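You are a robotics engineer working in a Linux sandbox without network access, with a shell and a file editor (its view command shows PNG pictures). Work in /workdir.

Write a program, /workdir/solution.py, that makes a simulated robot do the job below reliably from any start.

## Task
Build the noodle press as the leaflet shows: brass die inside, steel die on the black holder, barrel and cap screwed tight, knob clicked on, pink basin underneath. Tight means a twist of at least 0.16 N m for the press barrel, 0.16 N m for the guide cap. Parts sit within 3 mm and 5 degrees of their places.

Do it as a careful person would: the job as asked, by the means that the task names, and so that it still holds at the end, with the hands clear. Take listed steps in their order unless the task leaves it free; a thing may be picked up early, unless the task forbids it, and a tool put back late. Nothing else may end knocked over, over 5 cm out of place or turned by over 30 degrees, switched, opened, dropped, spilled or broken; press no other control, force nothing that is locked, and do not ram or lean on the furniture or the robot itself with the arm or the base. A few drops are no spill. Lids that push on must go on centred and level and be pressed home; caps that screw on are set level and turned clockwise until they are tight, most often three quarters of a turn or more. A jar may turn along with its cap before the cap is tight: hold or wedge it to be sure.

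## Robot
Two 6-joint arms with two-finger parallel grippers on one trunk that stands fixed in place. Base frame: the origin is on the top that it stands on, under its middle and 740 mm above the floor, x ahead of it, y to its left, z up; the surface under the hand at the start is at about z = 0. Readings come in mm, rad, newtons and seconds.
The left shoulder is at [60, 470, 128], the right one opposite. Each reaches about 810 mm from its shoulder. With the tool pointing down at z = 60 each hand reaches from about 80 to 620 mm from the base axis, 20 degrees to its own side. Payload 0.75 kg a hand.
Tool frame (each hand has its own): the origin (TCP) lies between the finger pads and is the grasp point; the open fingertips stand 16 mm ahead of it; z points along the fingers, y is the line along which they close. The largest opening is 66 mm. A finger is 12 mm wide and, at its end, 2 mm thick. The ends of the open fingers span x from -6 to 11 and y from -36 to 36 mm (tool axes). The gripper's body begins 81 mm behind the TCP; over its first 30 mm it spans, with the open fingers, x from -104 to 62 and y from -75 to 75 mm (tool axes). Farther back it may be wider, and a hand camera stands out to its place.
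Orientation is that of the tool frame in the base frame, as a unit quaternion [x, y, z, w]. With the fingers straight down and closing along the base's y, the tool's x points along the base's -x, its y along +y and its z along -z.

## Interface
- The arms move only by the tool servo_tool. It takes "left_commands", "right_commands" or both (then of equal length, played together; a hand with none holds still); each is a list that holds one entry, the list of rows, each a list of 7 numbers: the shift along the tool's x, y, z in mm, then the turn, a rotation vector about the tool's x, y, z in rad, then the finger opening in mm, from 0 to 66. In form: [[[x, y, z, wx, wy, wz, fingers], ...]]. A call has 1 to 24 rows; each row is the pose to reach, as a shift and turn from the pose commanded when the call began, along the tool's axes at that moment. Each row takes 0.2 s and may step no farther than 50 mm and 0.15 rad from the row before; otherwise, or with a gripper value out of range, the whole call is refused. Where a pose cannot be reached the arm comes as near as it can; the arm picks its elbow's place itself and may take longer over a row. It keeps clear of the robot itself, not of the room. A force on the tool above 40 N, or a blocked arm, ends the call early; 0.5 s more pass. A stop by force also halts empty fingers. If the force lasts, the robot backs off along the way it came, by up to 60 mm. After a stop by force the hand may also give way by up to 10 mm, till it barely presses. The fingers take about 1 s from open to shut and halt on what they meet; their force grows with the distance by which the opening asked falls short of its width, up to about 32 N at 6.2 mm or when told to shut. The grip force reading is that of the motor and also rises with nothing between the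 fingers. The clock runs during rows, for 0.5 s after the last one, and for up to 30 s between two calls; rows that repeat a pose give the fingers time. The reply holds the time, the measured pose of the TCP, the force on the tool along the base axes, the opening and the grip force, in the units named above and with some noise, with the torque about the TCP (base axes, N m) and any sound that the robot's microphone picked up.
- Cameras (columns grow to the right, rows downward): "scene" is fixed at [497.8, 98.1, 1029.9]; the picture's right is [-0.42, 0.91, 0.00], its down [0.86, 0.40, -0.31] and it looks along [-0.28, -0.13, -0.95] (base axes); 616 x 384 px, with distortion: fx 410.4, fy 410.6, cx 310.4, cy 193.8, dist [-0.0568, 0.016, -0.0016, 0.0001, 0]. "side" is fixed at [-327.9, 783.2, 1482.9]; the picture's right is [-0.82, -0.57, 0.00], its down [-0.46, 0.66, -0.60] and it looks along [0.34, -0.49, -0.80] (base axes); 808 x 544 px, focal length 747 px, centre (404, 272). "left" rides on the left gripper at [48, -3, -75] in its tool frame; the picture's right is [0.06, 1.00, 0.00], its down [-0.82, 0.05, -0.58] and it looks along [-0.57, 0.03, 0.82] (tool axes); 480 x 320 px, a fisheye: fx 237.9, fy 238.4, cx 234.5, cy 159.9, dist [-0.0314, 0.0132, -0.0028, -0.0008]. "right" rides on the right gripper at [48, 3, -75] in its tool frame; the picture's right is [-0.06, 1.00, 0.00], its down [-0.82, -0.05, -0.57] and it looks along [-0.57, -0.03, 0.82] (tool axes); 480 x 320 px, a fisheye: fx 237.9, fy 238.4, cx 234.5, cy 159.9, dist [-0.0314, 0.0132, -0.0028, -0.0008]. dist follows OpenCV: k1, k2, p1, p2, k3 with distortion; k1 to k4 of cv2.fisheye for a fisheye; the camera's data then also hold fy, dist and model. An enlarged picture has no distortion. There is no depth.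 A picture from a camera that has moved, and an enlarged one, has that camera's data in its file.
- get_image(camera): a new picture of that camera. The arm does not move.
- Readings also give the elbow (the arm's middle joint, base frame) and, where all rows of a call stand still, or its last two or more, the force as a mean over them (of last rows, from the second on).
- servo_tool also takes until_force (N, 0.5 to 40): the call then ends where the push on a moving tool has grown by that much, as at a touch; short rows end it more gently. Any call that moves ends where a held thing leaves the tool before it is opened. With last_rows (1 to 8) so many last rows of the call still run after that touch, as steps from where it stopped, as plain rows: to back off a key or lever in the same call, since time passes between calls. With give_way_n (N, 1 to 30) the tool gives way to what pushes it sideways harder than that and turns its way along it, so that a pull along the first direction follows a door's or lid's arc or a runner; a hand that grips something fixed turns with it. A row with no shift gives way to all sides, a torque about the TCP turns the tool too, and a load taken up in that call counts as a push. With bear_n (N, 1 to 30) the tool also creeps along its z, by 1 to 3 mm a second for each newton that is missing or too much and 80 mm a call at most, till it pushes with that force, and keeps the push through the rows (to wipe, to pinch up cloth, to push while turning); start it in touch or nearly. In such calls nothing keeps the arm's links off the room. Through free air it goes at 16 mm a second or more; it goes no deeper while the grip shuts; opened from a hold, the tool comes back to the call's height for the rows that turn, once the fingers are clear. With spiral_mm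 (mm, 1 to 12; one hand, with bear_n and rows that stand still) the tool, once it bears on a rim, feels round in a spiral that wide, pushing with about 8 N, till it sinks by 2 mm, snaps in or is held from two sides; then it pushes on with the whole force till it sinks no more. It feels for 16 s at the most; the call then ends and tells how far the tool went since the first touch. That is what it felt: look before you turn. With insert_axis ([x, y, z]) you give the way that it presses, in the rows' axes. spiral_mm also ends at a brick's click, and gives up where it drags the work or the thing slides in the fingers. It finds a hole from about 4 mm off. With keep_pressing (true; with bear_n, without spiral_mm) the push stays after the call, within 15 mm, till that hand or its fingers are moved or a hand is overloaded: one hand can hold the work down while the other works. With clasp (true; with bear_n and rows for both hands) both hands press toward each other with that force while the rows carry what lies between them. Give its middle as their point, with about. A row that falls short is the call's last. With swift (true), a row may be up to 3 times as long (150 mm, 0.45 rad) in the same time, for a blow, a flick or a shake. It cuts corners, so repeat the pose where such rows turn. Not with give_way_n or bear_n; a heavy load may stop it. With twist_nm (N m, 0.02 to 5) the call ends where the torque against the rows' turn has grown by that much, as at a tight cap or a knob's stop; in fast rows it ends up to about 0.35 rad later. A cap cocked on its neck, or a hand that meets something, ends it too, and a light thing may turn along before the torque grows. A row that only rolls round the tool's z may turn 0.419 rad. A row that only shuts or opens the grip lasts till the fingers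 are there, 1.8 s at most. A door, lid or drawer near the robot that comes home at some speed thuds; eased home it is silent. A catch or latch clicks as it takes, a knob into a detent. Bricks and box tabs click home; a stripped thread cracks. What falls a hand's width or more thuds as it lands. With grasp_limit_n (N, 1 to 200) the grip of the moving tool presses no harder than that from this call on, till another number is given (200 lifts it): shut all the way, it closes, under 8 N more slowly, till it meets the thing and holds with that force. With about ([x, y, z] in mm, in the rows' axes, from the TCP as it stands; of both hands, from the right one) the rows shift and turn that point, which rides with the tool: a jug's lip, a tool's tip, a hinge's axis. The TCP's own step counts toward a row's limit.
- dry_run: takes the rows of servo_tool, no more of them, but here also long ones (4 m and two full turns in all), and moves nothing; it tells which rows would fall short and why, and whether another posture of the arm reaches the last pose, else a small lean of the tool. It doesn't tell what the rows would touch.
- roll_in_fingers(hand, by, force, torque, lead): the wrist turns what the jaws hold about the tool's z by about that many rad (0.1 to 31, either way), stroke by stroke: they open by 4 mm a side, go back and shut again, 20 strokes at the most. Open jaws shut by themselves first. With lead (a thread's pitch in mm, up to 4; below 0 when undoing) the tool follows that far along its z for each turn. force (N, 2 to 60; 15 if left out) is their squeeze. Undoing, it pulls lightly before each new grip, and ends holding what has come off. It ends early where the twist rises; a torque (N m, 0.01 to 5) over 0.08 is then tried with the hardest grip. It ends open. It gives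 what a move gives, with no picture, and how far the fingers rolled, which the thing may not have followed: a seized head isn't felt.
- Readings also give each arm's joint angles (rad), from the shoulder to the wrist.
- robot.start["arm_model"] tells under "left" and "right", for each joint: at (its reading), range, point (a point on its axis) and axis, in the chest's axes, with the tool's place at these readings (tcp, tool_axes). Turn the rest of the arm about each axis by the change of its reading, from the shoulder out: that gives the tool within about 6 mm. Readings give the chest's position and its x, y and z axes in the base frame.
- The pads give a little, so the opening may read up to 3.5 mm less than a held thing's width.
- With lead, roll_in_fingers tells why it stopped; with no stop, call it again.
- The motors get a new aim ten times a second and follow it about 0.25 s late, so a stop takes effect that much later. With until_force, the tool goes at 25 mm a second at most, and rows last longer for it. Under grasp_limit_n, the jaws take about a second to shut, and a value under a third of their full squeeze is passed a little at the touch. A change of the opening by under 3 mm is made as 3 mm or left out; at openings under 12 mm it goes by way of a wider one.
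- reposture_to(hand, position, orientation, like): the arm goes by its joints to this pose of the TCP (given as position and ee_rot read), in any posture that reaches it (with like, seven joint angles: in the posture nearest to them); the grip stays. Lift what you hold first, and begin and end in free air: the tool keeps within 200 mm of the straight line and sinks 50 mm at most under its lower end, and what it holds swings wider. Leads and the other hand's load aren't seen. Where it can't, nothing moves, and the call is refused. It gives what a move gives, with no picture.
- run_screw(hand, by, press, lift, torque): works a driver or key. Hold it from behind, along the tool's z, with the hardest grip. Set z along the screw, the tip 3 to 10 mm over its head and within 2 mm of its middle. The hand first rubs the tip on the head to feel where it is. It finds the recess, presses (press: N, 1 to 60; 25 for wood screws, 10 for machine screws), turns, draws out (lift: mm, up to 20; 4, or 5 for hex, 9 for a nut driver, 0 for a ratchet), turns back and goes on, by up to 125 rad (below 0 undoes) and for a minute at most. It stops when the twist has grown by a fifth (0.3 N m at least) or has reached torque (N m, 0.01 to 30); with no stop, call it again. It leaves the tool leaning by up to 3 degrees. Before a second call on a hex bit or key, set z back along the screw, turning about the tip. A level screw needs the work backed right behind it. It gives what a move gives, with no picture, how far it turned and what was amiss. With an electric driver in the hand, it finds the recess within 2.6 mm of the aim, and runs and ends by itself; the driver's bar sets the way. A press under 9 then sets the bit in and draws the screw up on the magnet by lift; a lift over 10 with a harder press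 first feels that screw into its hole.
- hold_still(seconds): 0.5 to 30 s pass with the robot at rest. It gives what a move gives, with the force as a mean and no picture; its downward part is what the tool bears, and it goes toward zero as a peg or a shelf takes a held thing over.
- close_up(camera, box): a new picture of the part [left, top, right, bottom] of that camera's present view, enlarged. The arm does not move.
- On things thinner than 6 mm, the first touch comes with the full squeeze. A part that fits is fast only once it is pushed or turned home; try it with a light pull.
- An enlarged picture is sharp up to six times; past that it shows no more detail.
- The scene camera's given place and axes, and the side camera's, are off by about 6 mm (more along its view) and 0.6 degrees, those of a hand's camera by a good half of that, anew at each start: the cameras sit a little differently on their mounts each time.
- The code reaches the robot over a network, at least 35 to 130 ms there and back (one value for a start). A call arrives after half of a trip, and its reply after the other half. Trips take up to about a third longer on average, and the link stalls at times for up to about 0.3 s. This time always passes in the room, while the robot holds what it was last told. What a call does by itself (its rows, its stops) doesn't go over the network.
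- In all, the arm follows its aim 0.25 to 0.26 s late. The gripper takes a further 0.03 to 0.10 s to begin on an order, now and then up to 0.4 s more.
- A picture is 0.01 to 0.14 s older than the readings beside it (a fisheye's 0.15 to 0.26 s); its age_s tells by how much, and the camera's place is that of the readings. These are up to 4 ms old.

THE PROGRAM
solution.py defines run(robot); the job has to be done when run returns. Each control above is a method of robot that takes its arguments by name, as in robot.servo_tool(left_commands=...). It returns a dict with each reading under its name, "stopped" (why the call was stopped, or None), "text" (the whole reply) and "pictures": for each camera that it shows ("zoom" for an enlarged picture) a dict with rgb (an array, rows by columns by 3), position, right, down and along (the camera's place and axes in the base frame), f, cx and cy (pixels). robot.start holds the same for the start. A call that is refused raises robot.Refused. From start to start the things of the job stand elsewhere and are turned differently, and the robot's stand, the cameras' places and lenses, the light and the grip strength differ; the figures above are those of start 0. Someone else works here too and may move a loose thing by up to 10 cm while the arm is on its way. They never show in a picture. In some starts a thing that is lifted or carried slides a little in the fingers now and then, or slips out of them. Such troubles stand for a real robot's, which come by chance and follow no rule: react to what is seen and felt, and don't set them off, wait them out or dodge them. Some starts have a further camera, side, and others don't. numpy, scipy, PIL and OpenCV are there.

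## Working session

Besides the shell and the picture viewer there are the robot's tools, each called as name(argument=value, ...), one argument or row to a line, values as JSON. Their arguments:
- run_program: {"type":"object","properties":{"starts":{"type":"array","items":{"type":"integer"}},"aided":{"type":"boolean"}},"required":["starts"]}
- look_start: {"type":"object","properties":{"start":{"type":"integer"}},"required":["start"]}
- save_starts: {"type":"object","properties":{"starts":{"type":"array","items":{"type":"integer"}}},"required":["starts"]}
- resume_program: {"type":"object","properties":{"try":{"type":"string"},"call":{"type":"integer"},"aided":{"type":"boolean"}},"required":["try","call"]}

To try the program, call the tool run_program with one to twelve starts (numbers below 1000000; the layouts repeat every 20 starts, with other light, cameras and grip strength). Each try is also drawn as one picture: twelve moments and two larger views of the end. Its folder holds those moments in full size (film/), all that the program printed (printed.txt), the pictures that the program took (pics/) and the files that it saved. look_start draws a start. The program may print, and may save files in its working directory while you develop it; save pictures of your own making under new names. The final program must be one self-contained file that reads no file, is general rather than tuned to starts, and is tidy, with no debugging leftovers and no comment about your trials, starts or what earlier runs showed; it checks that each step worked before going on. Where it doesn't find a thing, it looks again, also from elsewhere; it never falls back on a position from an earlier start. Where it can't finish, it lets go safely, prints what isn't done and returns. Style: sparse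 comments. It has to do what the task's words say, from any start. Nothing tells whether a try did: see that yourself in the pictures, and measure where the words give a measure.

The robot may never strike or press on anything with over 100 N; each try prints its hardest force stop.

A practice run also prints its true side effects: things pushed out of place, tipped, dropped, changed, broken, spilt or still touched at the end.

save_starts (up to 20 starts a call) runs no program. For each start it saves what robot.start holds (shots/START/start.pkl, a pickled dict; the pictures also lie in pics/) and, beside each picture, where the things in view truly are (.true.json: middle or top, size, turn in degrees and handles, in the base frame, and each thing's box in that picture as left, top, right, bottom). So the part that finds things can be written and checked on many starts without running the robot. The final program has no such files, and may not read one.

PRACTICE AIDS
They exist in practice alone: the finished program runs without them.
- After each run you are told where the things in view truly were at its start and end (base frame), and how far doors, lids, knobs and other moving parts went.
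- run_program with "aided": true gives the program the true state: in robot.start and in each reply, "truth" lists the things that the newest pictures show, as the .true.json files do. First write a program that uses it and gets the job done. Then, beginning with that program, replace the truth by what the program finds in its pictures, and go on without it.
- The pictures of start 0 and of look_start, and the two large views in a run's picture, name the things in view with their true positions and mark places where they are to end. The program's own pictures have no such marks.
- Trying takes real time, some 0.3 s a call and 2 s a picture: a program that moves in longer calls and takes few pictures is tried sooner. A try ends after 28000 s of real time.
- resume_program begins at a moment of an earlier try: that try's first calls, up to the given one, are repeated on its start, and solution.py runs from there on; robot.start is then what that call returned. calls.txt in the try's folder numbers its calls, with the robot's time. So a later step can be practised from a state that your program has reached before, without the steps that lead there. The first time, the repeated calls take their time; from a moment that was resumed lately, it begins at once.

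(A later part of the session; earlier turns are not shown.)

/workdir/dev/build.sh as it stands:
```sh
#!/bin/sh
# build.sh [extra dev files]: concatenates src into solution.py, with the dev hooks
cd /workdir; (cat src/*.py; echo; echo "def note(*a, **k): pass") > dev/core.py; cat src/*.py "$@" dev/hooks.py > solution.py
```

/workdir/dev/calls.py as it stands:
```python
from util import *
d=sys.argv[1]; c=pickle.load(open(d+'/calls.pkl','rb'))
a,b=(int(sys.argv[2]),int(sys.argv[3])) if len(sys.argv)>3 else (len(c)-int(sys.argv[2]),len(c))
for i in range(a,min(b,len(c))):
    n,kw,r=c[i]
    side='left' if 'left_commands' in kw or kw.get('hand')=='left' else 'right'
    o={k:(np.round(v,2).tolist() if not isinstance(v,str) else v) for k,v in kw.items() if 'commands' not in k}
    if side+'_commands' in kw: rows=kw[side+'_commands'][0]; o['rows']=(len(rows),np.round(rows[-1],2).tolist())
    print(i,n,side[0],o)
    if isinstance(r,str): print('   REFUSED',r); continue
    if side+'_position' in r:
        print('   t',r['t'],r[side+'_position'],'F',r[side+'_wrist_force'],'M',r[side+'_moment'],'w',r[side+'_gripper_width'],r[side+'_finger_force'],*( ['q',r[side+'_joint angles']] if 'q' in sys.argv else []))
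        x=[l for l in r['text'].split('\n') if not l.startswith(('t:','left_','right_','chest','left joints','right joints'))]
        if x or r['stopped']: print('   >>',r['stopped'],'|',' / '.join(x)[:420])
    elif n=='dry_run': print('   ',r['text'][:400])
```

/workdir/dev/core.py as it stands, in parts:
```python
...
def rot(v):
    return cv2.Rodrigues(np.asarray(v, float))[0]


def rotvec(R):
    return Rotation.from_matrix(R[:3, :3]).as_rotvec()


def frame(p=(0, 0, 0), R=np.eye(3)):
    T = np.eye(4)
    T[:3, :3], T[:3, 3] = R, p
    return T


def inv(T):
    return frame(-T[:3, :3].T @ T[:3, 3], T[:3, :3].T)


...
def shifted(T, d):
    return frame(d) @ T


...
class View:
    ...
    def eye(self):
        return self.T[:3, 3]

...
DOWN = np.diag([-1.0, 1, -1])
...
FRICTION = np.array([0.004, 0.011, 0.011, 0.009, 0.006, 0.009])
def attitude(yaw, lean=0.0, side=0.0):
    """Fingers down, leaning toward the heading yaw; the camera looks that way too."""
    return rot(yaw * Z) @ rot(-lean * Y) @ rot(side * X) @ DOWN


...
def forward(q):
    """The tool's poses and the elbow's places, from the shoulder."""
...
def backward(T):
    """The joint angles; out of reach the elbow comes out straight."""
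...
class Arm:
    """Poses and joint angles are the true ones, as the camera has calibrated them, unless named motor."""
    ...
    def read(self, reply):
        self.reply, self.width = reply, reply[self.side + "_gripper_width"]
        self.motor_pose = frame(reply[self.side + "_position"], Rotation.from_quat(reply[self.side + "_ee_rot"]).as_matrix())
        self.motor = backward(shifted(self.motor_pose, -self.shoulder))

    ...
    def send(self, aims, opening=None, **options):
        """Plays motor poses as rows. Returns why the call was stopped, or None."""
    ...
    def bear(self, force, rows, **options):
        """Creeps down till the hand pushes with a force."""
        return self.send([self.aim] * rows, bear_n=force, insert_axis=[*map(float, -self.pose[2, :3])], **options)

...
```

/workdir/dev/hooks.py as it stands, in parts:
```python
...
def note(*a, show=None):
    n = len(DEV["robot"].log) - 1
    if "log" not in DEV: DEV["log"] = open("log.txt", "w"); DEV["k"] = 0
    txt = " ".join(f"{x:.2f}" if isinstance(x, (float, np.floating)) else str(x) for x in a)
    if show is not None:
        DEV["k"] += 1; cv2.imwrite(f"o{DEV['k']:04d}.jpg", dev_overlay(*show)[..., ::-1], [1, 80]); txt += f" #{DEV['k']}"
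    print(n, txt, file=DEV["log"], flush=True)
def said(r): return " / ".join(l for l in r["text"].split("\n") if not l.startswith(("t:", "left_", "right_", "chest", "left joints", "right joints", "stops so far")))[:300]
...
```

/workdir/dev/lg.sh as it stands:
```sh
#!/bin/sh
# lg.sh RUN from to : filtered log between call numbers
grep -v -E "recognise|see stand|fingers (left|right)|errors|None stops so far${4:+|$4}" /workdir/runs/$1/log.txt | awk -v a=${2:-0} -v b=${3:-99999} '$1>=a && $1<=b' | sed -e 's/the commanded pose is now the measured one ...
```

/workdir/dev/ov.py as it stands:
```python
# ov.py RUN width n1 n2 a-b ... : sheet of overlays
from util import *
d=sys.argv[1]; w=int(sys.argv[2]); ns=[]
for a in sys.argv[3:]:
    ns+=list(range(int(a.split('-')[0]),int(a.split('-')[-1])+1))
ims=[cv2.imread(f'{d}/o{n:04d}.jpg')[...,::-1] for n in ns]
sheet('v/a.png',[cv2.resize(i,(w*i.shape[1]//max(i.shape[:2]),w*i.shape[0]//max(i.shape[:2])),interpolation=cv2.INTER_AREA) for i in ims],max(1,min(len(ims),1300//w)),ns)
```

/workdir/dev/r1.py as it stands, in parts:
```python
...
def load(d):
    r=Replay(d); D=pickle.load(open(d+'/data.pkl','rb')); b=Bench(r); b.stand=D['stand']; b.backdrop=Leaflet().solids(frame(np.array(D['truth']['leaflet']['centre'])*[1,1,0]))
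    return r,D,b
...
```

```bash
cd /workdir && dev/lg.sh 032_start52 222 278; python dev/calls.py runs/032_start52 273 284 | cut -c1-200; python dev/calls.py runs/032_start52 511 526 | cut -c1-200; python dev/ov.py runs/032_start52 430 126 127 136 149 206 207
```

```text
224 sight 0.00 [0. 0. 0.] [0. 0. 0.] #122
225 measure barrel 0.79 [-0.38 -0.29 -0.04] [-0.25  1.83  0.03] #123
226 sight 0.00 [0. 0. 0.] [0. 0. 0.] #124
227 measure barrel 0.77 [-0.02  0.04 -0.  ] [ 0.01  0.   -0.  ] #125
227 off [-0.25  4.32  3.62] 1.61
234 sight 0.00 [0. 0. 0.] [0. 0. 0.] #126
235 measure barrel 0.78 [ 0.04 -0.02 -0.02] [ 0.04 -0.18 -0.  ] #127
235 off [ 0.37  2.88 -3.05] 0.56
244 sight 0.00 [0. 0. 0.] [0. 0. 0.] #128
245 measure barrel 0.78 [-0.01  0.02 -0.01] [-0.    0.08  0.  ] #129
245 off [ 0.63  2.8  -2.92] 0.65
249 sight 0.00 [0. 0. 0.] [0. 0. 0.] #130
250 measure barrel 0.77 [ 0.01 -0.03 -0.  ] [0.04 0.05 0.  ] #131
250 off [-0.15  2.9  -2.68] 0.34
255 sight 0.00 [0. 0. 0.] [0. 0. 0.] #132
256 measure barrel 0.78 [-0.25 -0.11 -0.04] [ 0.12  0.14 -0.  ] #133
256 seated [ 0.63 -0.57  0.37] 0.31 [8.5, -11.5, 5.9]
260 sight 0.77 [0.61 0.14 1.21] [-0.47  0.03  0.01] #134
261 measure barrel 0.79 [ 0.16  3.34 -2.09] [ 0.45 -0.15  0.  ] #135
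261 inspect barrel [ 0.27 -0.07 -0.7 ] 0.22
261 strokes left 0.00 -270.00 -510.00
264 sight 0.99 [-0.55 -0.98 -0.24] [ 0.02  0.02 -0.23] #136
266   >> stopped in row 3 (left hand): the force on the tool passed its limit at 49 N ;  stops so far: 1, the hardest at 49 N / stopped in row 3 (left hand): the force on
267 sight 0.98 [0.97 0.19 0.36] [ 0.26 -0.21 -0.75] #137
268   >> stopped in row 13 (left hand): the force on the tool passed its limit at 40 N ;  stops so far: 2, the hardest at 49 N / stopped in row 13 (left hand): the force 
268 TROUBLE the left arm was stopped: stopped in row 13 (left hand): the force on the tool passed its limit at 40 N ; 
269 TRUTH {'name': 'press barrel', 'centre': [317.0, 10.0, 134.0], 'yaw': 41.0, 'tilt': 0, 'foot_top_z': [92.0, 177.0]}
273 strokes left 0.00 -270.00 -510.00
275 sight 0.93 [-0.72  0.17  0.88] [ 0.08 -0.2   0.08] #138
278 sight 0.96 [-0.19 -0.86 -0.31] [ 0.15 -0.38  0.03] #139
273 servo_tool l {'rows': (2, [0.0, 0.0, 0.0, 0.0, 0.0, 0.0, 66.0])}
   t 351.5 [309.7, 21.2, 224.9] F [7.0, -14.3, 5.5] M [0.05, 0.04, 0.05] w 65.8 0.0
   >> None | stops so far: 2, the hardest at 49 N
274 servo_tool l {'rows': (16, [1.41, -20.97, 58.8, -0.0, -0.01, 0.9, 66.0])}
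   t 355.9 [316.0, 2.1, 164.0] F [-1.7, 2.4, -4.9] M [-0.02, -0.13, -0.06] w 65.8 0.1
   >> None | stops so far: 2, the hardest at 49 N
275 get_image r {'camera': 'left'}
276 servo_tool l {'rows': (6, [1.54, 0.14, 24.47, -0.0, -0.0, -0.0, 66.0])}
   t 357.9 [319.8, 4.5, 152.9] F [-2.8, 5.2, -0.3] M [0.09, -0.02, 0.1] w 65.8 0.0
   >> None | stops so far: 2, the hardest at 49 N
277 servo_tool l {'rows': (21, [1.61, 4.01, 1.23, 0.0, 0.01, -2.09, 66.0])}
   t 362.8 [319.9, 8.9, 152.5] F [-2.4, 6.1, -1.5] M [-0.07, 0.03, -0.04] w 65.8 0.1
   >> None | stops so far: 2, the hardest at 49 N
278 get_image r {'camera': 'left'}
279 servo_tool l {'rows': (5, [0.84, 0.28, 1.91, 0.0, -0.0, 0.0, 66.0])}
   t 364.6 [318.5, 7.1, 137.2] F [-0.1, 0.6, -3.9] M [-0.05, -0.11, 0.0] w 65.8 0.0
   >> None | stops so far: 2, the hardest at 49 N
280 servo_tool l {'rows': (4, [-0.15, -0.22, -0.62, -0.0, 0.0, 0.0, 66.0])}
   t 366.0 [318.3, 6.2, 149.8] F [0.0, -0.3, 1.7] M [0.07, 0.08, -0.11] w 65.8 0.0
   >> None | stops so far: 2, the hardest at 49 N
281 servo_tool l {'rows': (4, [-0.15, -0.28, 1.26, 0.0, -0.0, -0.0, 66.0])}
   t 367.4 [319.7, 7.6, 142.2] F [0.5, -1.6, -0.2] M [0.1, -0.05, -0.03] w 65.8 0.0
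   >> None | stops so far: 2, the hardest at 49 N
282 servo_tool l {'rows': (4, [0.08, 0.12, 0.86, -0.0, -0.0, 0.0, 66.0])}
   t 368.8 [319.5, 6.0, 137.6] F [6.2, -13.4, 1.0] M [0.05, 0.05, 0.13] w 65.8 0.0
   >> None | stops so far: 2, the hardest at 49 N
283 servo_tool l {'rows': (2, [0.0, 0.0, 0.0, 0.0, 0.0, 0.0, 0.0])}
   t 370.2 [316.9, 5.9, 137.8] F [5.3, -8.7, 0.6] M [0.25, 0.15, 0.1] w 49.9 32.8
   >> None | stops so far: 2, the hardest at 49 N
511 close_up r {'camera': 'right', 'box': [150.35, 0.78, 305.78, 156.21]}
512 servo_tool r {'rows': (22, [359.29, -130.61, -242.09, 0.23, 0.29, 1.19, 66.0])}
   t 735.0 [288.8, -449.6, 306.8] F [5.4, 1.3, 4.1] M [-0.02, -0.06, 0.06] w 66.0 0.1
   >> None | stops so far: 2, the hardest at 49 N
513 servo_tool r {'rows': (2, [-5.02, 2.73, 1.57, -0.01, 0.0, -0.01, 66.0])}
   t 736.0 [290.1, -448.2, 305.5] F [-3.4, 0.4, -2.3] M [-0.06, 0.08, -0.1] w 66.0 0.0
   >> None | stops so far: 2, the hardest at 49 N
514 servo_tool l {'rows': (22, [-8.69, -457.89, 70.1, -0.03, -0.05, 1.92, 66.0])}
   t 741.1 [311.2, 6.2, 205.3] F [-8.5, 13.9, -6.3] M [-0.03, -0.03, 0.1] w 66.0 0.1
   >> None | stops so far: 2, the hardest at 49 N
515 servo_tool l {'rows': (4, [-0.06, 2.08, -5.41, -0.0, -0.01, -0.01, 66.0])}
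   t 742.8 [311.4, 2.0, 210.7] F [2.2, -3.8, 2.7] M [0.09, -0.03, 0.02] w 66.0 0.1
   >> None | stops so far: 2, the hardest at 49 N
516 get_image r {'camera': 'left'}
517 servo_tool l {'rows': (6, [0.13, -0.54, 25.01, -0.0, 0.0, 0.01, 66.0])}
   t 744.9 [313.0, 3.3, 197.4] F [-2.1, 2.5, 7.4] M [-0.1, -0.32, 0.03] w 65.8 0.0
   >> None | stops so far: 2, the hardest at 49 N
518 servo_tool l {'rows': (20, [3.23, 5.06, 2.22, 0.01, 0.01, -1.92, 66.0])}
   t 749.5 [330.6, 10.3, 182.8] F [3.0, 0.0, 1.6] M [-0.02, 0.05, -0.11] w 66.0 0.3
   >> None | stops so far: 2, the hardest at 49 N
519 get_image r {'camera': 'left'}
520 servo_tool l {'rows': (5, [2.31, -0.48, -0.57, -0.0, -0.0, 0.0, 66.0])}
   t 751.3 [328.3, 10.4, 183.0] F [8.7, -9.0, 7.1] M [0.29, -0.01, -0.08] w 66.0 0.1
   >> None | stops so far: 2, the hardest at 49 N
521 servo_tool l {'rows': (4, [1.4, -1.04, -0.34, 0.0, 0.0, 0.01, 66.0])}
   t 752.7 [326.6, 9.8, 183.8] F [8.7, -9.1, 9.0] M [0.29, 0.14, -0.23] w 66.0 0.4
   >> None | stops so far: 2, the hardest at 49 N
522 servo_tool l {'rows': (4, [1.27, -1.02, 0.26, 0.0, 0.0, 0.0, 66.0])}
   t 754.1 [324.5, 9.9, 184.3] F [-2.9, 11.9, -2.1] M [-0.03, 0.04, -0.09] w 66.0 0.1
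   >> None | stops so far: 2, the hardest at 49 N
523 servo_tool l {'rows': (4, [0.97, -1.24, 0.09, 0.0, -0.0, 0.0, 66.0])}
   t 755.5 [324.3, 9.6, 184.2] F [-3.7, 12.9, -1.9] M [0.09, -0.1, -0.09] w 66.0 0.1
   >> None | stops so far: 2, the hardest at 49 N
524 servo_tool l {'rows': (2, [0.0, 0.0, 0.0, 0.0, 0.0, 0.0, 0.0])}
   t 757.1 [325.5, 11.3, 190.4] F [-5.4, 19.1, -0.9] M [-0.01, -0.03, -0.26] w 43.9 32.1
   >> None | stops so far: 2, the hardest at 49 N
525 servo_tool l {'rows': (2, [0.0, 0.0, 0.0, 0.0, 0.0, 0.0, 66.0])}
   t 758.5 [320.4, 6.2, 187.9] F [-2.8, 9.7, -0.2] M [0.07, 0.01, -0.12] w 66.0 0.1
   >> None | stops so far: 2, the hardest at 49 N
```

View /workdir/v/a.png

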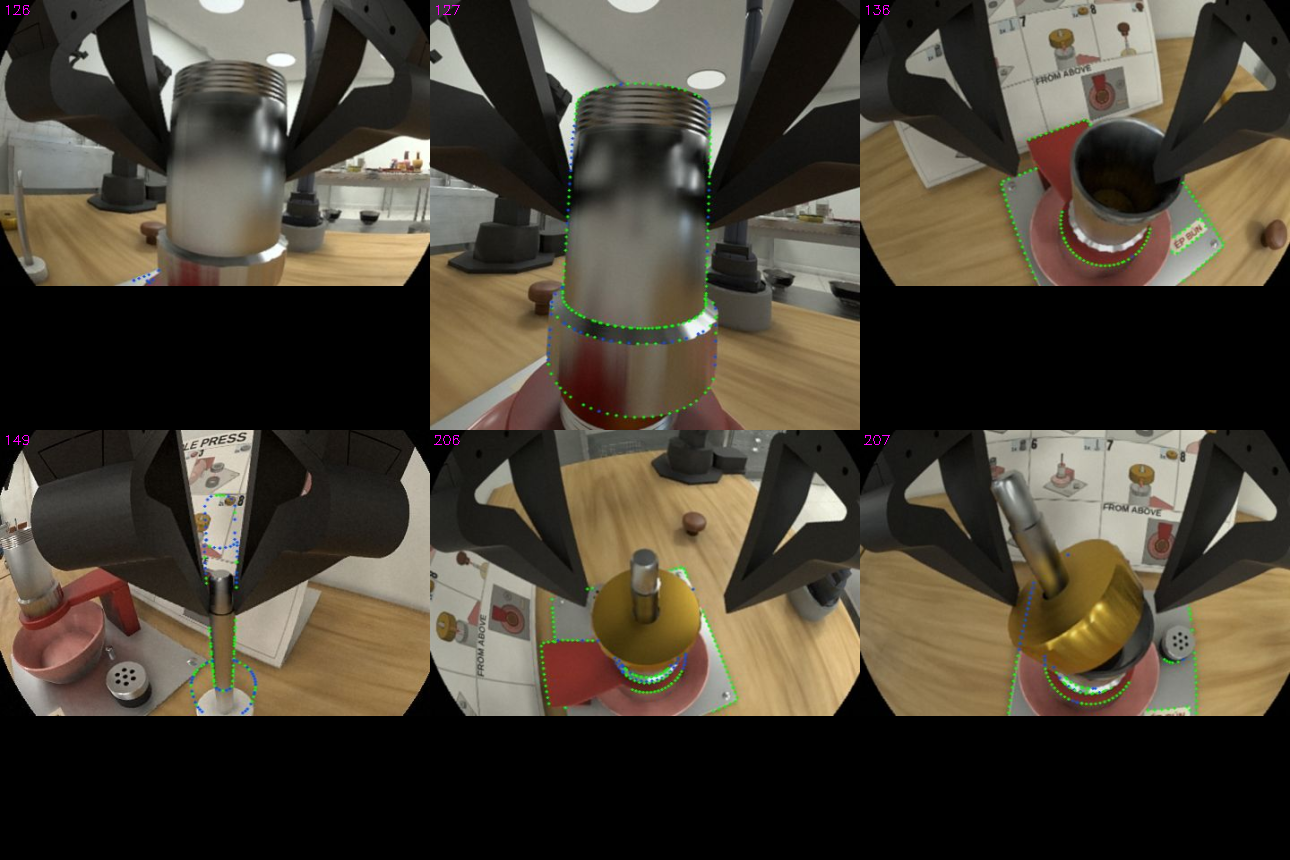

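```bash
cd /workdir && cat > dev/j1.py <<'E'
# joint lags vs torque readings
from util import *
def jac(q):
    T=forward(q)[0]; J=np.zeros((6,6))
    for i in range(6):
        U=forward(q+1e-5*np.eye(6)[i])[0]; J[:3,i]=(U-T)[:3,3]/1e-5/1000; J[3:,i]=rotvec(U@inv(T))/1e-5
    return J
def trace(d,side):
    c=pickle.load(open(d+'/calls.pkl','rb')); sh=np.array([60,470 if side=='left' else -470,128.])
    def pose(r): return frame(r[side+'_position'],Rotation.from_quat(r[side+'_ee_rot']).as_matrix())
    aim=pose(c[0][2]); out=[]; q0=backward(shifted(aim,-sh)); sure=True
    for i,(n,kw,r) in enumerate(c):
        if n!='servo_tool' or side+'_commands' not in kw or isinstance(r,str): continue
        A=[aim@frame(row[:3],rot(row[3:6])) for row in kw[side+'_commands'][0]]
        q=backward(shifted(pose(r),-sh)); cmd=backward(shifted(np.array([aim]+A),-sh))
        reset='is now the measured' in r['text']
        aim=pose(r) if reset or 'bear_n' in kw else A[-1]
        sure=reset or (sure and 'bear_n' not in kw)
        tau=jac(q).T@np.r_[r[side+'_wrist_force'],r[side+'_moment']]
        out.append(dict(i=i,q0=q0,q=q,cmd=cmd,tau=tau,sure=sure,reset=reset,kw={k:v for k,v in kw.items() if 'commands' not in k},w=r[side+'_gripper_width'],text=r['text'])); q0=q
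    return out
if __name__=='__main__':
    for t in trace(sys.argv[1],sys.argv[2]):
        if int(sys.argv[3])<=t['i']<=int(sys.argv[4]): print(t['i'],'S' if t['sure'] else '?',len(t['cmd'])-1,'lag',np.round((t['cmd'][-1]-t['q'])*1e3).astype(int),'moved',np.round((t['q']-t['q0'])*1e3).astype(int),'tau',np.round(t['tau'],2),list(t['kw']))
E
python dev/j1.py runs/032_start52 left 0 262; python - <<'E'
import pickle
c=pickle.load(open('/workdir/runs/032_start52/calls.pkl','rb')); print(c[254][2]['text'])
E
```

```text
3 S 20 lag [-23   6 -13  16   9 -25] moved [ 875 -823  844  -14  -49  871] tau [ 0.17  0.03 -0.04  0.16 -0.12 -0.02] []
22 S 18 lag [ 1  3 -5 -8  4 -3] moved [-1000   455  -323    27  -379    54] tau [ 0.32  0.15 -0.33  0.25 -0.26  0.06] []
24 S 16 lag [ 1 -3  2  6 -4  1] moved [ 427  650 -707 -522  420 1279] tau [-1.19  1.43  2.63  0.1   2.25  0.02] []
26 S 22 lag [ -1  -2  -2 -10   1   2] moved [ -493   -33   -92   574    10 -1938] tau [0.79 1.31 2.19 0.31 1.84 0.01] []
28 S 22 lag [  5   8 -10  -3   4   6] moved [  71   80  -49  -12  -39 1877] tau [-0.26  2.47  3.73 -0.15  3.19 -0.12] []
29 S 2 lag [ 3 -3  7 -3 -4 -2] moved [ 0  2 -9  4  7  1] tau [ 0.35  0.92  1.49 -0.    1.33 -0.06] []
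31 S 15 lag [ -2 -16   1   2   3   1] moved [ -22 -111  234   -3 -115 -926] tau [ 0.28 -0.66 -2.83  0.13 -2.68  0.01] []
33 S 20 lag [  0 -15  15  -6  -3  -2] moved [  -56   115  -231     6   107 -1550] tau [-0.21 -1.51 -2.55 -0.02 -2.32 -0.01] []
35 S 22 lag [  4 -15   3  -6   3   8] moved [ 369 -440  802 -442 -482 2326] tau [ 0.52  0.07 -2.84 -0.22 -2.26 -0.07] []
36 S 6 lag [-2 -9 -1  4  3 -8] moved [ 49 -34  89 -61 -67 306] tau [ 0.65  0.3  -1.17  0.05 -1.13  0.04] []
38 S 22 lag [-19  -1  -4  22  10 -27] moved [  638  -683   279   479   520 -1426] tau [-0.34 -0.17 -2.21 -0.22 -1.33  0.1 ] []
39 S 3 lag [-22   6  -7  17   9 -25] moved [0 1 1 2 0 0] tau [ 0.04 -0.36 -1.64  0.13 -0.63  0.09] []
66 S 17 lag [-3  5  0  3  6 -6] moved [-793  206  516 -314 -732   60] tau [ 0.51 -0.52 -1.69  0.06 -0.77  0.04] []
69 S 7 lag [-5  7 -1  6  8 -3] moved [ -30   78   53  -32 -133   21] tau [-0.02 -0.29 -0.64 -0.2  -0.28 -0.08] []
72 S 6 lag [-5  3 -2  5  4 -7] moved [-31  76  35 -30 -99  26] tau [ 0.21  0.45 -0.68  0.04 -0.58  0.04] []
75 S 2 lag [-5  2 -1  1  2 -8] moved [ 0  1 -1  1 -8  1] tau [ 0.56  0.31 -0.11  0.25 -0.23  0.03] []
76 S 2 lag [-1  3  0  3  3 -1] moved [-4 -1 -1 -2  0 -7] tau [ 0.13 -0.11 -0.04 -0.09  0.09 -0.02] []
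77 S 8 lag [ -4   9 -13  -3   7  -6] moved [   0 -117  -66   59  173  -86] tau [-0.26  0.85  1.58  0.24  0.56 -0.03] []
82 S 4 lag [-5  0 -1  1  9 -9] moved [-1  0  1  4  0 -2] tau [ 0.67  0.5  -1.05  0.33 -1.01  0.05] []
83 S 6 lag [ -5   4 -11  -2   2  -8] moved [  1 -19  -9  12  39 -12] tau [-0.08  1.04  2.58  0.47  0.95 -0.02] []
84 S 9 lag [-1  7 -5 -2  8 -1] moved [ -15 -331  294   -7    9  -23] tau [-0.13  0.   -0.3  -0.13 -0.07 -0.06] []
85 S 7 lag [ -3  -1  -3   3   8 -10] moved [   3  115   88  -52 -182   93] tau [-0.09  0.37 -0.39  0.01 -0.43  0.03] []
86 ? 10 lag [ -1 -13 -10   2  39  -8] moved [ -2  13   6   0 -31  -2] tau [ 0.16 -0.25 -0.31  0.1   0.01 -0.05] ['bear_n', 'insert_axis']
87 ? 4 lag [ -5   1  -6   5   4 -11] moved [ 2  2  2 -4  2  4] tau [ 0.12 -0.28 -0.28  0.17 -0.03  0.01] []
88 ? 2 lag [ -4   1  -6  11   5 -11] moved [ 0  0  1 -6 -1  0] tau [ 0.14 -0.26 -0.46 -0.16 -0.16 -0.1 ] []
89 ? 6 lag [  8   4 -12   7   4  -7] moved [ 36 -91 -42  33 146 -18] tau [-0.28  0.19  0.06 -0.26  0.02  0.01] []
90 ? 7 lag [ -5  -2  -7   8   0 -16] moved [ 122 -161   -5   37  145 -114] tau [0.03 0.05 0.43 0.17 0.28 0.08] []
93 ? 7 lag [ -9  -4  -9  11  -1 -11] moved [-135   81   88  -30 -190  -80] tau [ 0.21  0.28 -0.02  0.02 -0.33 -0.08] []
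96 ? 6 lag [  1  -4  -7   8   1 -18] moved [ -64  100   47  -38 -159   25] tau [ 0.02  0.38  0.49  0.14 -0.08  0.06] []
99 ? 4 lag [  3  -3  -7  12   7 -15] moved [ 0 -5 -2 -1 -2 -8] tau [-0.01 -0.27 -1.56 -0.31 -0.72 -0.05] []
100 ? 2 lag [ -1  -3  -6  12   0 -20] moved [ 4  0 -1  0  7  5] tau [-0.23 -0.18 -0.21 -0.19 -0.08  0.07] []
101 ? 8 lag [ -1  -3 -11   0   6 -10] moved [   0 -140 -106   78  231 -114] tau [ 0.1   0.48  0.67  0.35 -0.    0.06] []
104 ? 13 lag [  0  -8 -13   5  -3 -12] moved [ 239  562 -673  -20   87 -125] tau [-0.29  0.95  2.41  0.3   1.11  0.08] []
107 ? 10 lag [  0 -11 -10   8   4 -12] moved [   2  132  147  -76 -271  129] tau [ 0.2   0.54  0.5   0.21  0.03 -0.01] []
108 ? 13 lag [  1  -7  -8   6   3 -10] moved [-180  237 -367   69   60 -250] tau [-0.08 -0.24 -0.47 -0.07 -0.09 -0.02] []
111 ? 5 lag [  0  -6  -9   5   0 -10] moved [ 33  24 -35  -7  15  34] tau [ 0.35 -0.01  1.26  0.29  0.77 -0.01] []
114 ? 4 lag [ 1 -8 -9  8 -2 -5] moved [  0   1   6  -8 -11   3] tau [ 0.07  0.21  0.59  0.15  0.41 -0.05] []
117 ? 2 lag [  1  -7 -10   9  -3  -8] moved [ 0 -1  2  4 -5  3] tau [-0.45  0.55  1.7   0.04  0.96 -0.02] []
120 ? 6 lag [  2  -5 -14   9   3  -6] moved [  0   8  12  -8 -19   7] tau [-0.7   0.39  1.35  0.02  0.88 -0.02] []
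121 ? 5 lag [  1  -9 -13  15  15 -14] moved [  0   4  -1  -6 -12   8] tau [-0.07 -2.16  0.53 -0.01  1.09  0.01] ['bear_n', 'insert_axis']
124 ? 4 lag [  2  -9  -6   2   0 -10] moved [-2  1 -4  6  4  0] tau [-0.37  0.02  1.69  0.09  1.14  0.05] []
125 ? 2 lag [ 3 -8 -6 -4  3 -3] moved [-1 -1  1  6 -2 -7] tau [-0.48  0.48  1.99  0.1   1.22  0.07] []
126 ? 6 lag [ -1 -26  -2  -2   7  -2] moved [ 20 -42 -14  24  63 -16] tau [ 0.36  0.36 -1.16 -0.01 -0.96  0.02] []
130 ? 21 lag [ -4  -1 -17  11   9  -4] moved [ 775 -737   46  323  867  414] tau [ 0.02 -0.    0.02 -0.09  0.03 -0.05] []
208 ? 16 lag [  2 -10  -9   3   7  -8] moved [-212  707  -50 -571 -434 -725] tau [0.24 0.   0.17 0.27 0.17 0.05] []
211 ? 6 lag [ 0 -8  0  7  2 -6] moved [-40  32  41 -32 -84  14] tau [ 0.05 -0.96 -0.39 -0.08  0.18  0.05] []
214 ? 8 lag [ 1 -5 -7  4  5 -4] moved [ -72   63   81  -50 -148   35] tau [-0.52 -0.59  0.52 -0.12  0.6  -0.05] []
217 ? 4 lag [ 2 -6 -4  6  1 -1] moved [ 0  0  0 -2  0 -6] tau [-0.32 -0.63  0.13 -0.08  0.44 -0.02] []
218 ? 2 lag [ 1 -7 -3  4 -1 -2] moved [ 0  1 -1  2  2  0] tau [-0.13 -1.21  0.23  0.05  0.63 -0.02] []
219 ? 8 lag [  0 -31 -10   0   4 -10] moved [  0 -64 -47  39 110 -84] tau [ 0.18  2.06 -0.51  0.3  -1.36  0.11] []
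222 ? 22 lag [ -2  -8 -20 -11   5   3] moved [-185  167 -657 -201  487 1262] tau [-1.72  1.92  3.59  1.06  2.21 -0.09] []
223 ? 20 lag [  1 -17  -2 -11   1  -3] moved [-156  252 -203 -167   64 1370] tau [-1.13  1.21  2.02  0.71  1.65  0.13] []
228 ? 4 lag [ -2 -20   4   4  -1  -3] moved [ -1  -6  27  14 -28  34] tau [-0.55  0.44  0.95  0.17  0.73  0.08] []
229 ? 2 lag [ -2 -20   3  -4   5  -3] moved [0 0 1 0 0 0] tau [ 0.74 -0.46 -1.01 -0.23 -0.96  0.  ] []
230 ? 2 lag [ -2 -20   4 -11   2  -2] moved [ 0  0  0 -1  8  0] tau [ 0.23  0.37 -0.39  0.13 -0.79  0.01] []
231 ? 2 lag [ -3 -18  -3 -16   5  -2] moved [ 0 -2  7 -3 -5  0] tau [ 1.11  0.6  -0.86  0.1  -1.33  0.01] []
232 ? 2 lag [ -2 -16  -5 -20   3  -1] moved [ 0 -1  2  0 -2 -1] tau [-0.53  1.39  1.67  0.89  1.03  0.06] []
233 ? 2 lag [ -1 -20   1 -19  -1   0] moved [-1  4 -6 -4  1 -1] tau [-0.23  1.86  1.29  0.8   0.31 -0.  ] []
236 ? 4 lag [  4 -24   7  -6   7   5] moved [ -6   0   0  16 -14  -5] tau [ 1.34  0.58 -1.36 -0.08 -2.16 -0.02] []
237 ? 4 lag [  5 -26   4  -3   4  -3] moved [ 0 -1  5 -4  4 11] tau [-0.86  1.32  0.28  0.19 -0.64  0.08] []
238 ? 4 lag [  6 -28   5  -1   3  -3] moved [ 1  0  1 -4  2  0] tau [-1.29  1.76  1.18  0.31  0.22  0.29] []
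239 ? 4 lag [  7 -30   3  -2   7  -2] moved [ 0  0  3  1 -4 -1] tau [ 1.05  0.77 -1.3  -0.27 -1.98  0.16] []
240 ? 4 lag [  7 -21 -10   0  11  -8] moved [  1 -12  14  -2  -4   6] tau [-1.35  1.62  1.18  0.3   0.16  0.24] []
241 ? 4 lag [  8 -23   3  -3  -1  -5] moved [  1   3 -15   2  15  -3] tau [ 0.09  0.59 -0.6  -0.18 -1.01  0.23] []
242 ? 2 lag [  8 -23   2  -1  -5  -4] moved [ 0 -1  0  3 -3 -1] tau [-1.59  1.38  1.35  0.21  0.76  0.24] []
243 ? 2 lag [  7 -22   0  -1  -2  -5] moved [ 1 -1  2  3 -7  1] tau [-1.57  1.23  1.28  0.16  0.74  0.18] []
246 ? 4 lag [  9 -26   0  -5   6  -4] moved [-2  5 -2 -2  2 -2] tau [ 1.25  1.22 -1.51 -0.07 -2.59  0.04] []
247 ? 4 lag [  9 -27  -5  -1   9  -5] moved [ 2  0  5 -5 -2  2] tau [ 1.39  1.15 -1.92 -0.43 -3.    0.06] []
248 ? 4 lag [  9 -27   2  -4   4  -6] moved [ 0 -1 -7  2  7  1] tau [ 1.26  1.01 -1.52 -0.27 -2.42  0.07] []
251 ? 4 lag [ 10 -28   6  -2  -2  -2] moved [ 0  3 -8 -1  9 -3] tau [-0.99  1.51  0.43  0.02 -0.48  0.22] []
252 ? 2 lag [ 10 -27   2  -2  -1  -5] moved [ 0 -1  4  3 -6  2] tau [-0.85  1.6   0.82  0.19 -0.13  0.09] []
253 ? 8 lag [ 11 -25   7   1  14   0] moved [ -1  10  26   0 -33  33] tau [ 0.1   0.5  -1.97 -0.57 -2.71  0.11] []
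254 ? 5 lag [ 10 -25   4   8  15   0] moved [ 2  0  3 -7 -1  1] tau [ 0.97 -2.55 -3.46 -1.38 -2.33 -0.25] ['bear_n', 'insert_axis']
257 ? 4 lag [ 12 -26   6   7  14   1] moved [  1  -9  18  -2 -13   7] tau [ 1.14  0.88 -3.76 -1.28 -4.88 -0.48] []
258 ? 2 lag [ -3 -22  -5 -10   0 -11] moved [16 -4 11 17 14 13] tau [ 2.44  0.41 -2.42 -0.43 -3.09 -0.11] []
259 ? 6 lag [-13  -5 -20  -9  -4 -17] moved [ 65  12 -87   5  91 -28] tau [-1.83  0.33  1.69  0.23  1.67 -0.03] []
262 ? 22 lag [ -9   8 -62  -8  30 -28] moved [ -276  -191  -152   673    35 -1776] tau [ 0.44 -0.12 -2.   -0.03 -2.13  0.17] []
t: 324.9
left_position: [315.6, 7.4, 138.2]
left_ee_rot: [0.856, 0.232, -0.447, 0.12]
left_wrist_force: [8.5, -11.5, 5.9]
left_mean force: [7.12, -9.89, 3.34]
left_moment: [0.32, 0.09, -0.02]
left_gripper_width: 49.7
left_finger_force: 32.4
left_joint angles: [0.763, 0.78, 0.0, 0.948, 0.92, 1.705, -1.861]
left_elbow: [243.2, 294.8, 299.0]
right_position: [292.2, -452.0, 298.2]
right_ee_rot: [-0.005, 0.999, 0.038, -0.017]
right_wrist_force: [0.2, 0.5, -0.5]
right_mean force: [-0.41, 0.22, 0.07]
right_moment: [-0.02, 0.0, -0.04]
right_gripper_width: 56.4
right_finger_force: 0.0
right_joint angles: [0.012, -0.372, 0.0, 1.714, 0.08, 1.831, 0.023]
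right_elbow: [7.1, -471.1, 429.0]
left joints allow a turn about the tool's z of: [1.047, -4.887]
chest position: [-0.0, 0.1, 128.1]
chest axes: [[1.0, 0.0, 0.0001], [0.0, 1.0, 0.0], [-0.0001, 0.0, 1.0]]
```

```bash
cd /workdir && cat > dev/j2.py <<'E'
# fit a play model of the joints
from j1 import *
from scipy.optimize import least_squares
def torques(q):
    """gravity torque of arm, and of 1 kg at tcp (Nm, positive = pulls joint positive)"""
    def h(q):
        T,e=forward(q); w=T[...,:3,3]-199.7*T[...,:3,2]
        return np.stack([1.0*e[...,2]/2+1.0*(e[...,2]+w[...,2])/2+1.0*(w[...,2]+90*T[...,2,2]),T[...,2,3]],-1)*9.81e-3
    h0=h(q); return np.stack([-(h(q+1e-5*np.eye(6)[i])-h0)/1e-5 for i in range(6)],-2)
def data(d,side):
    D=[]
    for t in trace(d,side):
        if t['kw'] or t['reset'] or 'out of reach' in t['text']: continue
        t['g']=torques(t['q']); t['held']=t['w'] if t['text'] and float(t['text'].split(side+'_finger_force: ')[1].split()[0])>10 else 0
        D.append(t)
    return D
def predict(t,f,f1,b,g,m=0):
    half=f+f1*np.abs(t['g'][:,0]); mid=b-g*t['g'][:,0]-m*t['g'][:,1]; q=t['q0'].copy()
    for c in t['cmd'][1:]: q=np.clip(q,c-mid-half,c-mid+half)
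    return q
if __name__=='__main__':
  for d in sys.argv[1:]:
    for side in ('left','right'):
        D=[t for t in data(d,side) if not t['held'] and t['sure']]
        if len(D)<14: continue
        def res(x):
            x=x.reshape(4,6)*1e-3
            return np.r_[np.concatenate([(predict(t,*x)-t['q'])*1e3 for t in D]),.5*x[1]*1e3*[1,.3,.3,1,1,1],.5*x[3]*1e3*[1,.3,.3,1,1,1]]
        r=least_squares(res,np.r_[FRICTION*1e3,np.zeros(18)],loss='soft_l1',f_scale=2,diff_step=1e-2,x_scale=1,max_nfev=25)
        x=r.x.reshape(4,6); e=res(r.x)[:-12].reshape(-1,6)
        print(d[-11:],side,len(D),'f',x[0].round(1),'f1',x[1].round(1),'b',x[2].round(1),'g',x[3].round(1),'\n      med',np.median(abs(e),0).round(1),'p90',np.percentile(abs(e),90,axis=0).round(1))
E
cd dev && time python j2.py ../runs/032_start5[0-4] ../runs/032_start47 ../runs/029_start42
```

```text
032_start50 left 14 f [ 2.  12.4 26.1 -5.5  1.3  4.2] f1 [-0.  -2.5 -5.2 -5.3  0.7  0. ] b [ -0.8  13.4  -6.3 -10.1   1.5   0.9] g [-0.   3.2 -0.6 -6.4 -1.2  0. ] 
      med [2.5 1.1 1.1 2.9 2.3 4.9] p90 [12.3  8.8  5.5 17.5  5.7 10.9]
032_start50 right 18 f [ 4.7 14.5 -2.   5.7  3.2  6.2] f1 [ 0.  -0.4  1.1  0.9 -1.2  0. ] b [-0.3 19.6 -1.6  6.5 -1.7  0.7] g [ 0.   3.   0.3 -0.2 -0.6  0. ] 
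      med [ 6.9  1.4  2.4 14.6  1.8  4.5] p90 [16.9  4.3 11.4 23.8  6.5 13.5]
032_start51 left 15 f [4.7 6.2 8.8 0.9 3.4 4.7] f1 [-0.   0.6 -0.5  0.4 -0.4 -0. ] b [-0.9 10.5 -2.2 -2.1 -0.1  0.1] g [ 0.   2.2 -0.5 -2.8 -1.5  0. ] 
      med [1.5 1.7 3.4 2.1 1.4 3.5] p90 [11.   4.3  6.7 15.   8.9  9.7]
032_start51 right 17 f [ 2.   3.4 10.2 -2.   4.8  4.3] f1 [-0.   0.6 -1.1 -6.8  1.  -0. ] b [  1.1  13.7  -1.2 -15.7  -3.1   0.6] g [-0.   2.7 -0.   1.5  2.1  0. ] 
      med [12.4  0.7  4.3  3.7  2.5  6.2] p90 [16.8  3.8  9.1 21.5  5.  12.7]
032_start52 left 70 f [  9.2 -10.6  14.5   5.7   3.3  10.4] f1 [ 0.   2.4 -2.1 -0.3  0.9 -0. ] b [ -4.   27.8 -31.5   3.    6.   -1.2] g [ 0.   3.2 -6.7 -1.5 -0.7  0. ] 
      med [1.5 2.4 3.7 2.8 3.3 3.5] p90 [22.6 11.  31.5 16.8  9.8 15.3]
032_start52 right 41 f [ 4.9  7.5 10.2 -5.2  3.6  8.4] f1 [-0.   0.1 -1.  -1.4  1.6  0. ] b [ 1.  13.7  3.8 -9.8  6.   4. ] g [ -0.    2.1   2.8 -99.6 -14.7   0. ] 
      med [ 4.4  2.5  2.9  9.9  3.  10.4] p90 [29.2  8.1 22.  15.9 11.6 19. ]
032_start53 left 14 f [ 3.4  7.8 11.   2.9  1.9  4.2] f1 [-0.   0.5 -1.3  0.3 -0.3 -0. ] b [ 0.8 12.6  0.8 -2.  -4.6 -0.6] g [ 0.   2.8 -0.4 -1.2  1.2  0. ] 
      med [1.2 1.6 5.4 2.4 1.2 3.3] p90 [ 6.9  3.2  8.9 10.8  7.4  6.7]
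032_start53 right 18 f [2.  6.  7.5 6.2 2.1 9. ] f1 [ -0.    0.6 -13.7  -1.   -1.4  -0. ] b [ 0.8  8.8 -2.8 -2.9 -0.5  4.5] g [-0.   1.3 12.7 -2.9 -1.1  0. ] 
      med [13.6  1.7  2.4 12.6  3.1  9.7] p90 [19.3  4.  12.1 16.8  5.  17.3]
032_start54 left 14 f [ 2.   6.8  6.6 -2.2 -2.6  2.9] f1 [ 0.   0.6 -5.  -3.8 -1.6 -0. ] b [-2.9 10.6  3.  -1.9 -4.  -4. ] g [ 0.   1.5  4.5 -4.7 -1.2  0. ] 
      med [1.8 1.4 4.5 4.8 3.1 2.8] p90 [15.1  4.9 12.3 20.4  5.6 18. ]
032_start54 right 14 f [ 3.7  9.7 11.2  5.9  3.6  8.1] f1 [ 0.  -1.4 -2.1 -0.6 -0.6 -0. ] b [ 0.5  2.7  0.   0.6 -1.6 -0.8] g [-0.   0.8  0.2 -0.6 -0.1  0. ] 
      med [2.2 3.2 2.6 2.4 3.6 1.5] p90 [15.   8.5 10.8 15.6  9.  14.1]
032_start47 left 26 f [ 3.1 -0.1 16.2  3.4  2.9  5.6] f1 [-0.   1.5 -1.7 -4.7 -0.8  0. ] b [ 0.6  6.3 -4.1 -3.2  1.  -1.3] g [ -0.    1.4  -0.4 -12.   -1.    0. ] 
      med [1.7 1.1 2.2 4.5 1.6 2.8] p90 [10.6  2.9  7.3 17.   6.1 13. ]
032_start47 right 17 f [ 2.   3.7  7.6  4.4 -1.2  7. ] f1 [  0.    1.  -10.6   0.3   2.4  -0. ] b [-0.  11.5 -2.4  7.7  3.5  4. ] g [-0.   1.9 10.2 -0.7  2.   0. ] 
      med [ 9.1  2.   1.7 14.4  1.6  4.6] p90 [17.3  3.3  4.6 18.7  7.1 13.9]
029_start42 left 99 f [  4.8   2.1 -11.9   3.2   2.3   6.8] f1 [ 0.   1.2  4.1 -1.8 -5.4 -0. ] b [-0.6 10.4 10.  -1.8  0.2  4.3] g [-0.   1.7  2.7 -3.3  0.7  0. ] 
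      med [0.7 1.7 2.  2.9 2.2 3.3] p90 [ 3.6  6.3  9.3 13.5  7.1 13.2]
029_start42 right 48 f [4.1 4.  9.2 5.7 1.6 8. ] f1 [ 0.   0.8 -0.7  4.9  0.5 -0. ] b [ 1.6  6.7  4.8 -3.   2.8  3.8] g [ 0.   1.6  2.   0.7 -4.7  0. ] 
      med [2.6 1.7 2.4 6.2 2.3 4.1] p90 [12.7  4.6  6.  19.1  6.1 10.8]
real	0m10.635s
user	0m12.240s
sys	0m0.148s
```

```bash
cd /workdir
cat > dev/x7.py <<'E'

def run(robot):
    rnd = np.random.default_rng(1)
    for side in ("left", "right"):
        arm = Arm(robot, side); s = 1 if side == "left" else -1
        arm.read(robot.hold_still(seconds=0.5))
        T = frame((300, s * 200, 290), attitude(-s * 0.5, 0.2))
        r = robot.reposture_to(hand=side, position=T[:3, 3].tolist(), orientation=Rotation.from_matrix(T[:3, :3]).as_quat().tolist())
        arm.read(r); arm.aim = T; note("REPOSTURE", r["stopped"], said(r), arm.motor_pose[:3, 3])
        def to(q, n=1):
            arm.send([shifted(forward(x)[0], arm.shoulder) for x in np.linspace(backward(shifted(arm.aim, -arm.shoulder)), q, n + 1)[1:]])
        for P, yaw, lean in (((300, s * 200, 290), -0.5, 0.2), ((260, s * 30, 230), -1.1, 0.4), ((200, s * 330, 200), -0.8, 0.0), ((330, s * 400, 220), -1.2, 0.2)):
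            q = backward(shifted(frame(P, attitude(s * yaw, lean)), -arm.shoulder))
            to(q, 16)
            for k in range(12):
                to(q + rnd.choice([-1, 1], 6) * rnd.uniform(0.01, 0.035, 6), 2)
        for k in range(4):
            stopped = arm.send([shifted(arm.aim, (1, -1)[k % 2] * 2 * Z)], until_force=0.5)
            note("UNTIL", stopped, arm.motor_pose[:3, 3])
        for k in range(6):
            to(q + rnd.choice([-1, 1], 6) * rnd.uniform(0.01, 0.035, 6), 2)
        arm.bear(3, 3)
        for k in range(8):
            to(q + rnd.choice([-1, 1], 6) * rnd.uniform(0.01, 0.035, 6), 2)
        to(backward(frame((240, -s * 20, 172), DOWN)), 12)
E
dev/build.sh dev/x7.py
```

```text
(no output)
```

run_program(
  starts=[52,53,47],
  aided=true,
)

```text
start 52: the program ran to its end; ended at 178 s after 148 calls; force stops 0; side effects: none; picture: runs/033_start52/film.png
truly, at the start (base frame, mm): noodle basin middle [153.0, 157.0, 24.0], turned -6.0 degrees; fine die middle [236.0, -210.0, 8.0], turned -85.0 degrees; coarse die middle [229.0, -345.0, 8.0], turned 179.0 degrees; press plunger middle [383.0, -193.0, 63.0], turned -115.0 degrees; press barrel middle [378.0, 204.0, 27.0], turned 43.0 degrees; guide cap middle [402.0, -370.0, 11.0], turned 2.0 degrees; wooden knob middle [166.0, -208.0, 18.0], turned -165.0 degrees; leaflet middle [565.0, 8.0, 133.0], turned -91.0 degrees
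truly, at the end (base frame, mm): noodle basin middle [153.0, 157.0, 24.0], turned -6.0 degrees; fine die middle [236.0, -210.0, 8.0], turned -85.0 degrees; coarse die middle [229.0, -345.0, 8.0], turned 179.0 degrees; press plunger middle [383.0, -193.0, 63.0], turned -115.0 degrees; press barrel middle [378.0, 204.0, 27.0], turned 43.0 degrees; guide cap middle [402.0, -370.0, 11.0], turned 2.0 degrees; wooden knob middle [166.0, -208.0, 18.0], turned -165.0 degrees

start 53: the program ran to its end; ended at 173 s after 148 calls; force stops 0; side effects: none; picture: runs/033_start53/film.png
truly, at the start (base frame, mm): noodle basin middle [207.0, 296.0, 24.0], turned 96.0 degrees; fine die middle [206.0, -297.0, 8.0], turned -12.0 degrees; coarse die middle [255.0, -146.0, 8.0], turned -9.0 degrees; press plunger middle [336.0, -145.0, 63.0], turned -116.0 degrees; press barrel middle [377.0, 286.0, 27.0], turned -173.0 degrees; guide cap middle [485.0, -289.0, 11.0], turned 138.0 degrees; wooden knob middle [310.0, -262.0, 18.0], turned 44.0 degrees; leaflet middle [568.0, 41.0, 133.0], turned -94.0 degrees
truly, at the end (base frame, mm): noodle basin middle [207.0, 296.0, 24.0], turned 96.0 degrees; fine die middle [206.0, -297.0, 8.0], turned -12.0 degrees; coarse die middle [255.0, -146.0, 8.0], turned -9.0 degrees; press plunger middle [336.0, -145.0, 63.0], turned -116.0 degrees; press barrel middle [377.0, 286.0, 27.0], turned -173.0 degrees; guide cap middle [485.0, -289.0, 11.0], turned 138.0 degrees; wooden knob middle [310.0, -262.0, 18.0], turned 44.0 degrees

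start 47: the program ran to its end; ended at 180 s after 148 calls; force stops 0; side effects: none; picture: runs/033_start47/film.png
truly, at the start (base frame, mm): noodle basin middle [124.0, 254.0, 24.0], turned -155.0 degrees; fine die middle [266.0, -282.0, 8.0], turned -153.0 degrees; coarse die middle [281.0, -207.0, 8.0], turned -124.0 degrees; press plunger middle [244.0, -424.0, 63.0], turned 75.0 degrees; press barrel middle [297.0, 237.0, 27.0], turned 83.0 degrees; guide cap middle [-27.0, -192.0, 11.0], turned -117.0 degrees; wooden knob middle [458.0, -292.0, 18.0], turned 67.0 degrees; leaflet middle [483.0, 33.0, 133.0], turned -91.0 degrees
truly, at the end (base frame, mm): noodle basin middle [124.0, 254.0, 24.0], turned -155.0 degrees; fine die middle [266.0, -282.0, 8.0], turned -153.0 degrees; coarse die middle [281.0, -207.0, 8.0], turned -124.0 degrees; press plunger middle [244.0, -424.0, 63.0], turned 75.0 degrees; press barrel middle [297.0, 237.0, 27.0], turned 83.0 degrees; guide cap middle [-27.0, -192.0, 11.0], turned -117.0 degrees; wooden knob middle [458.0, -292.0, 18.0], turned 67.0 degrees
```

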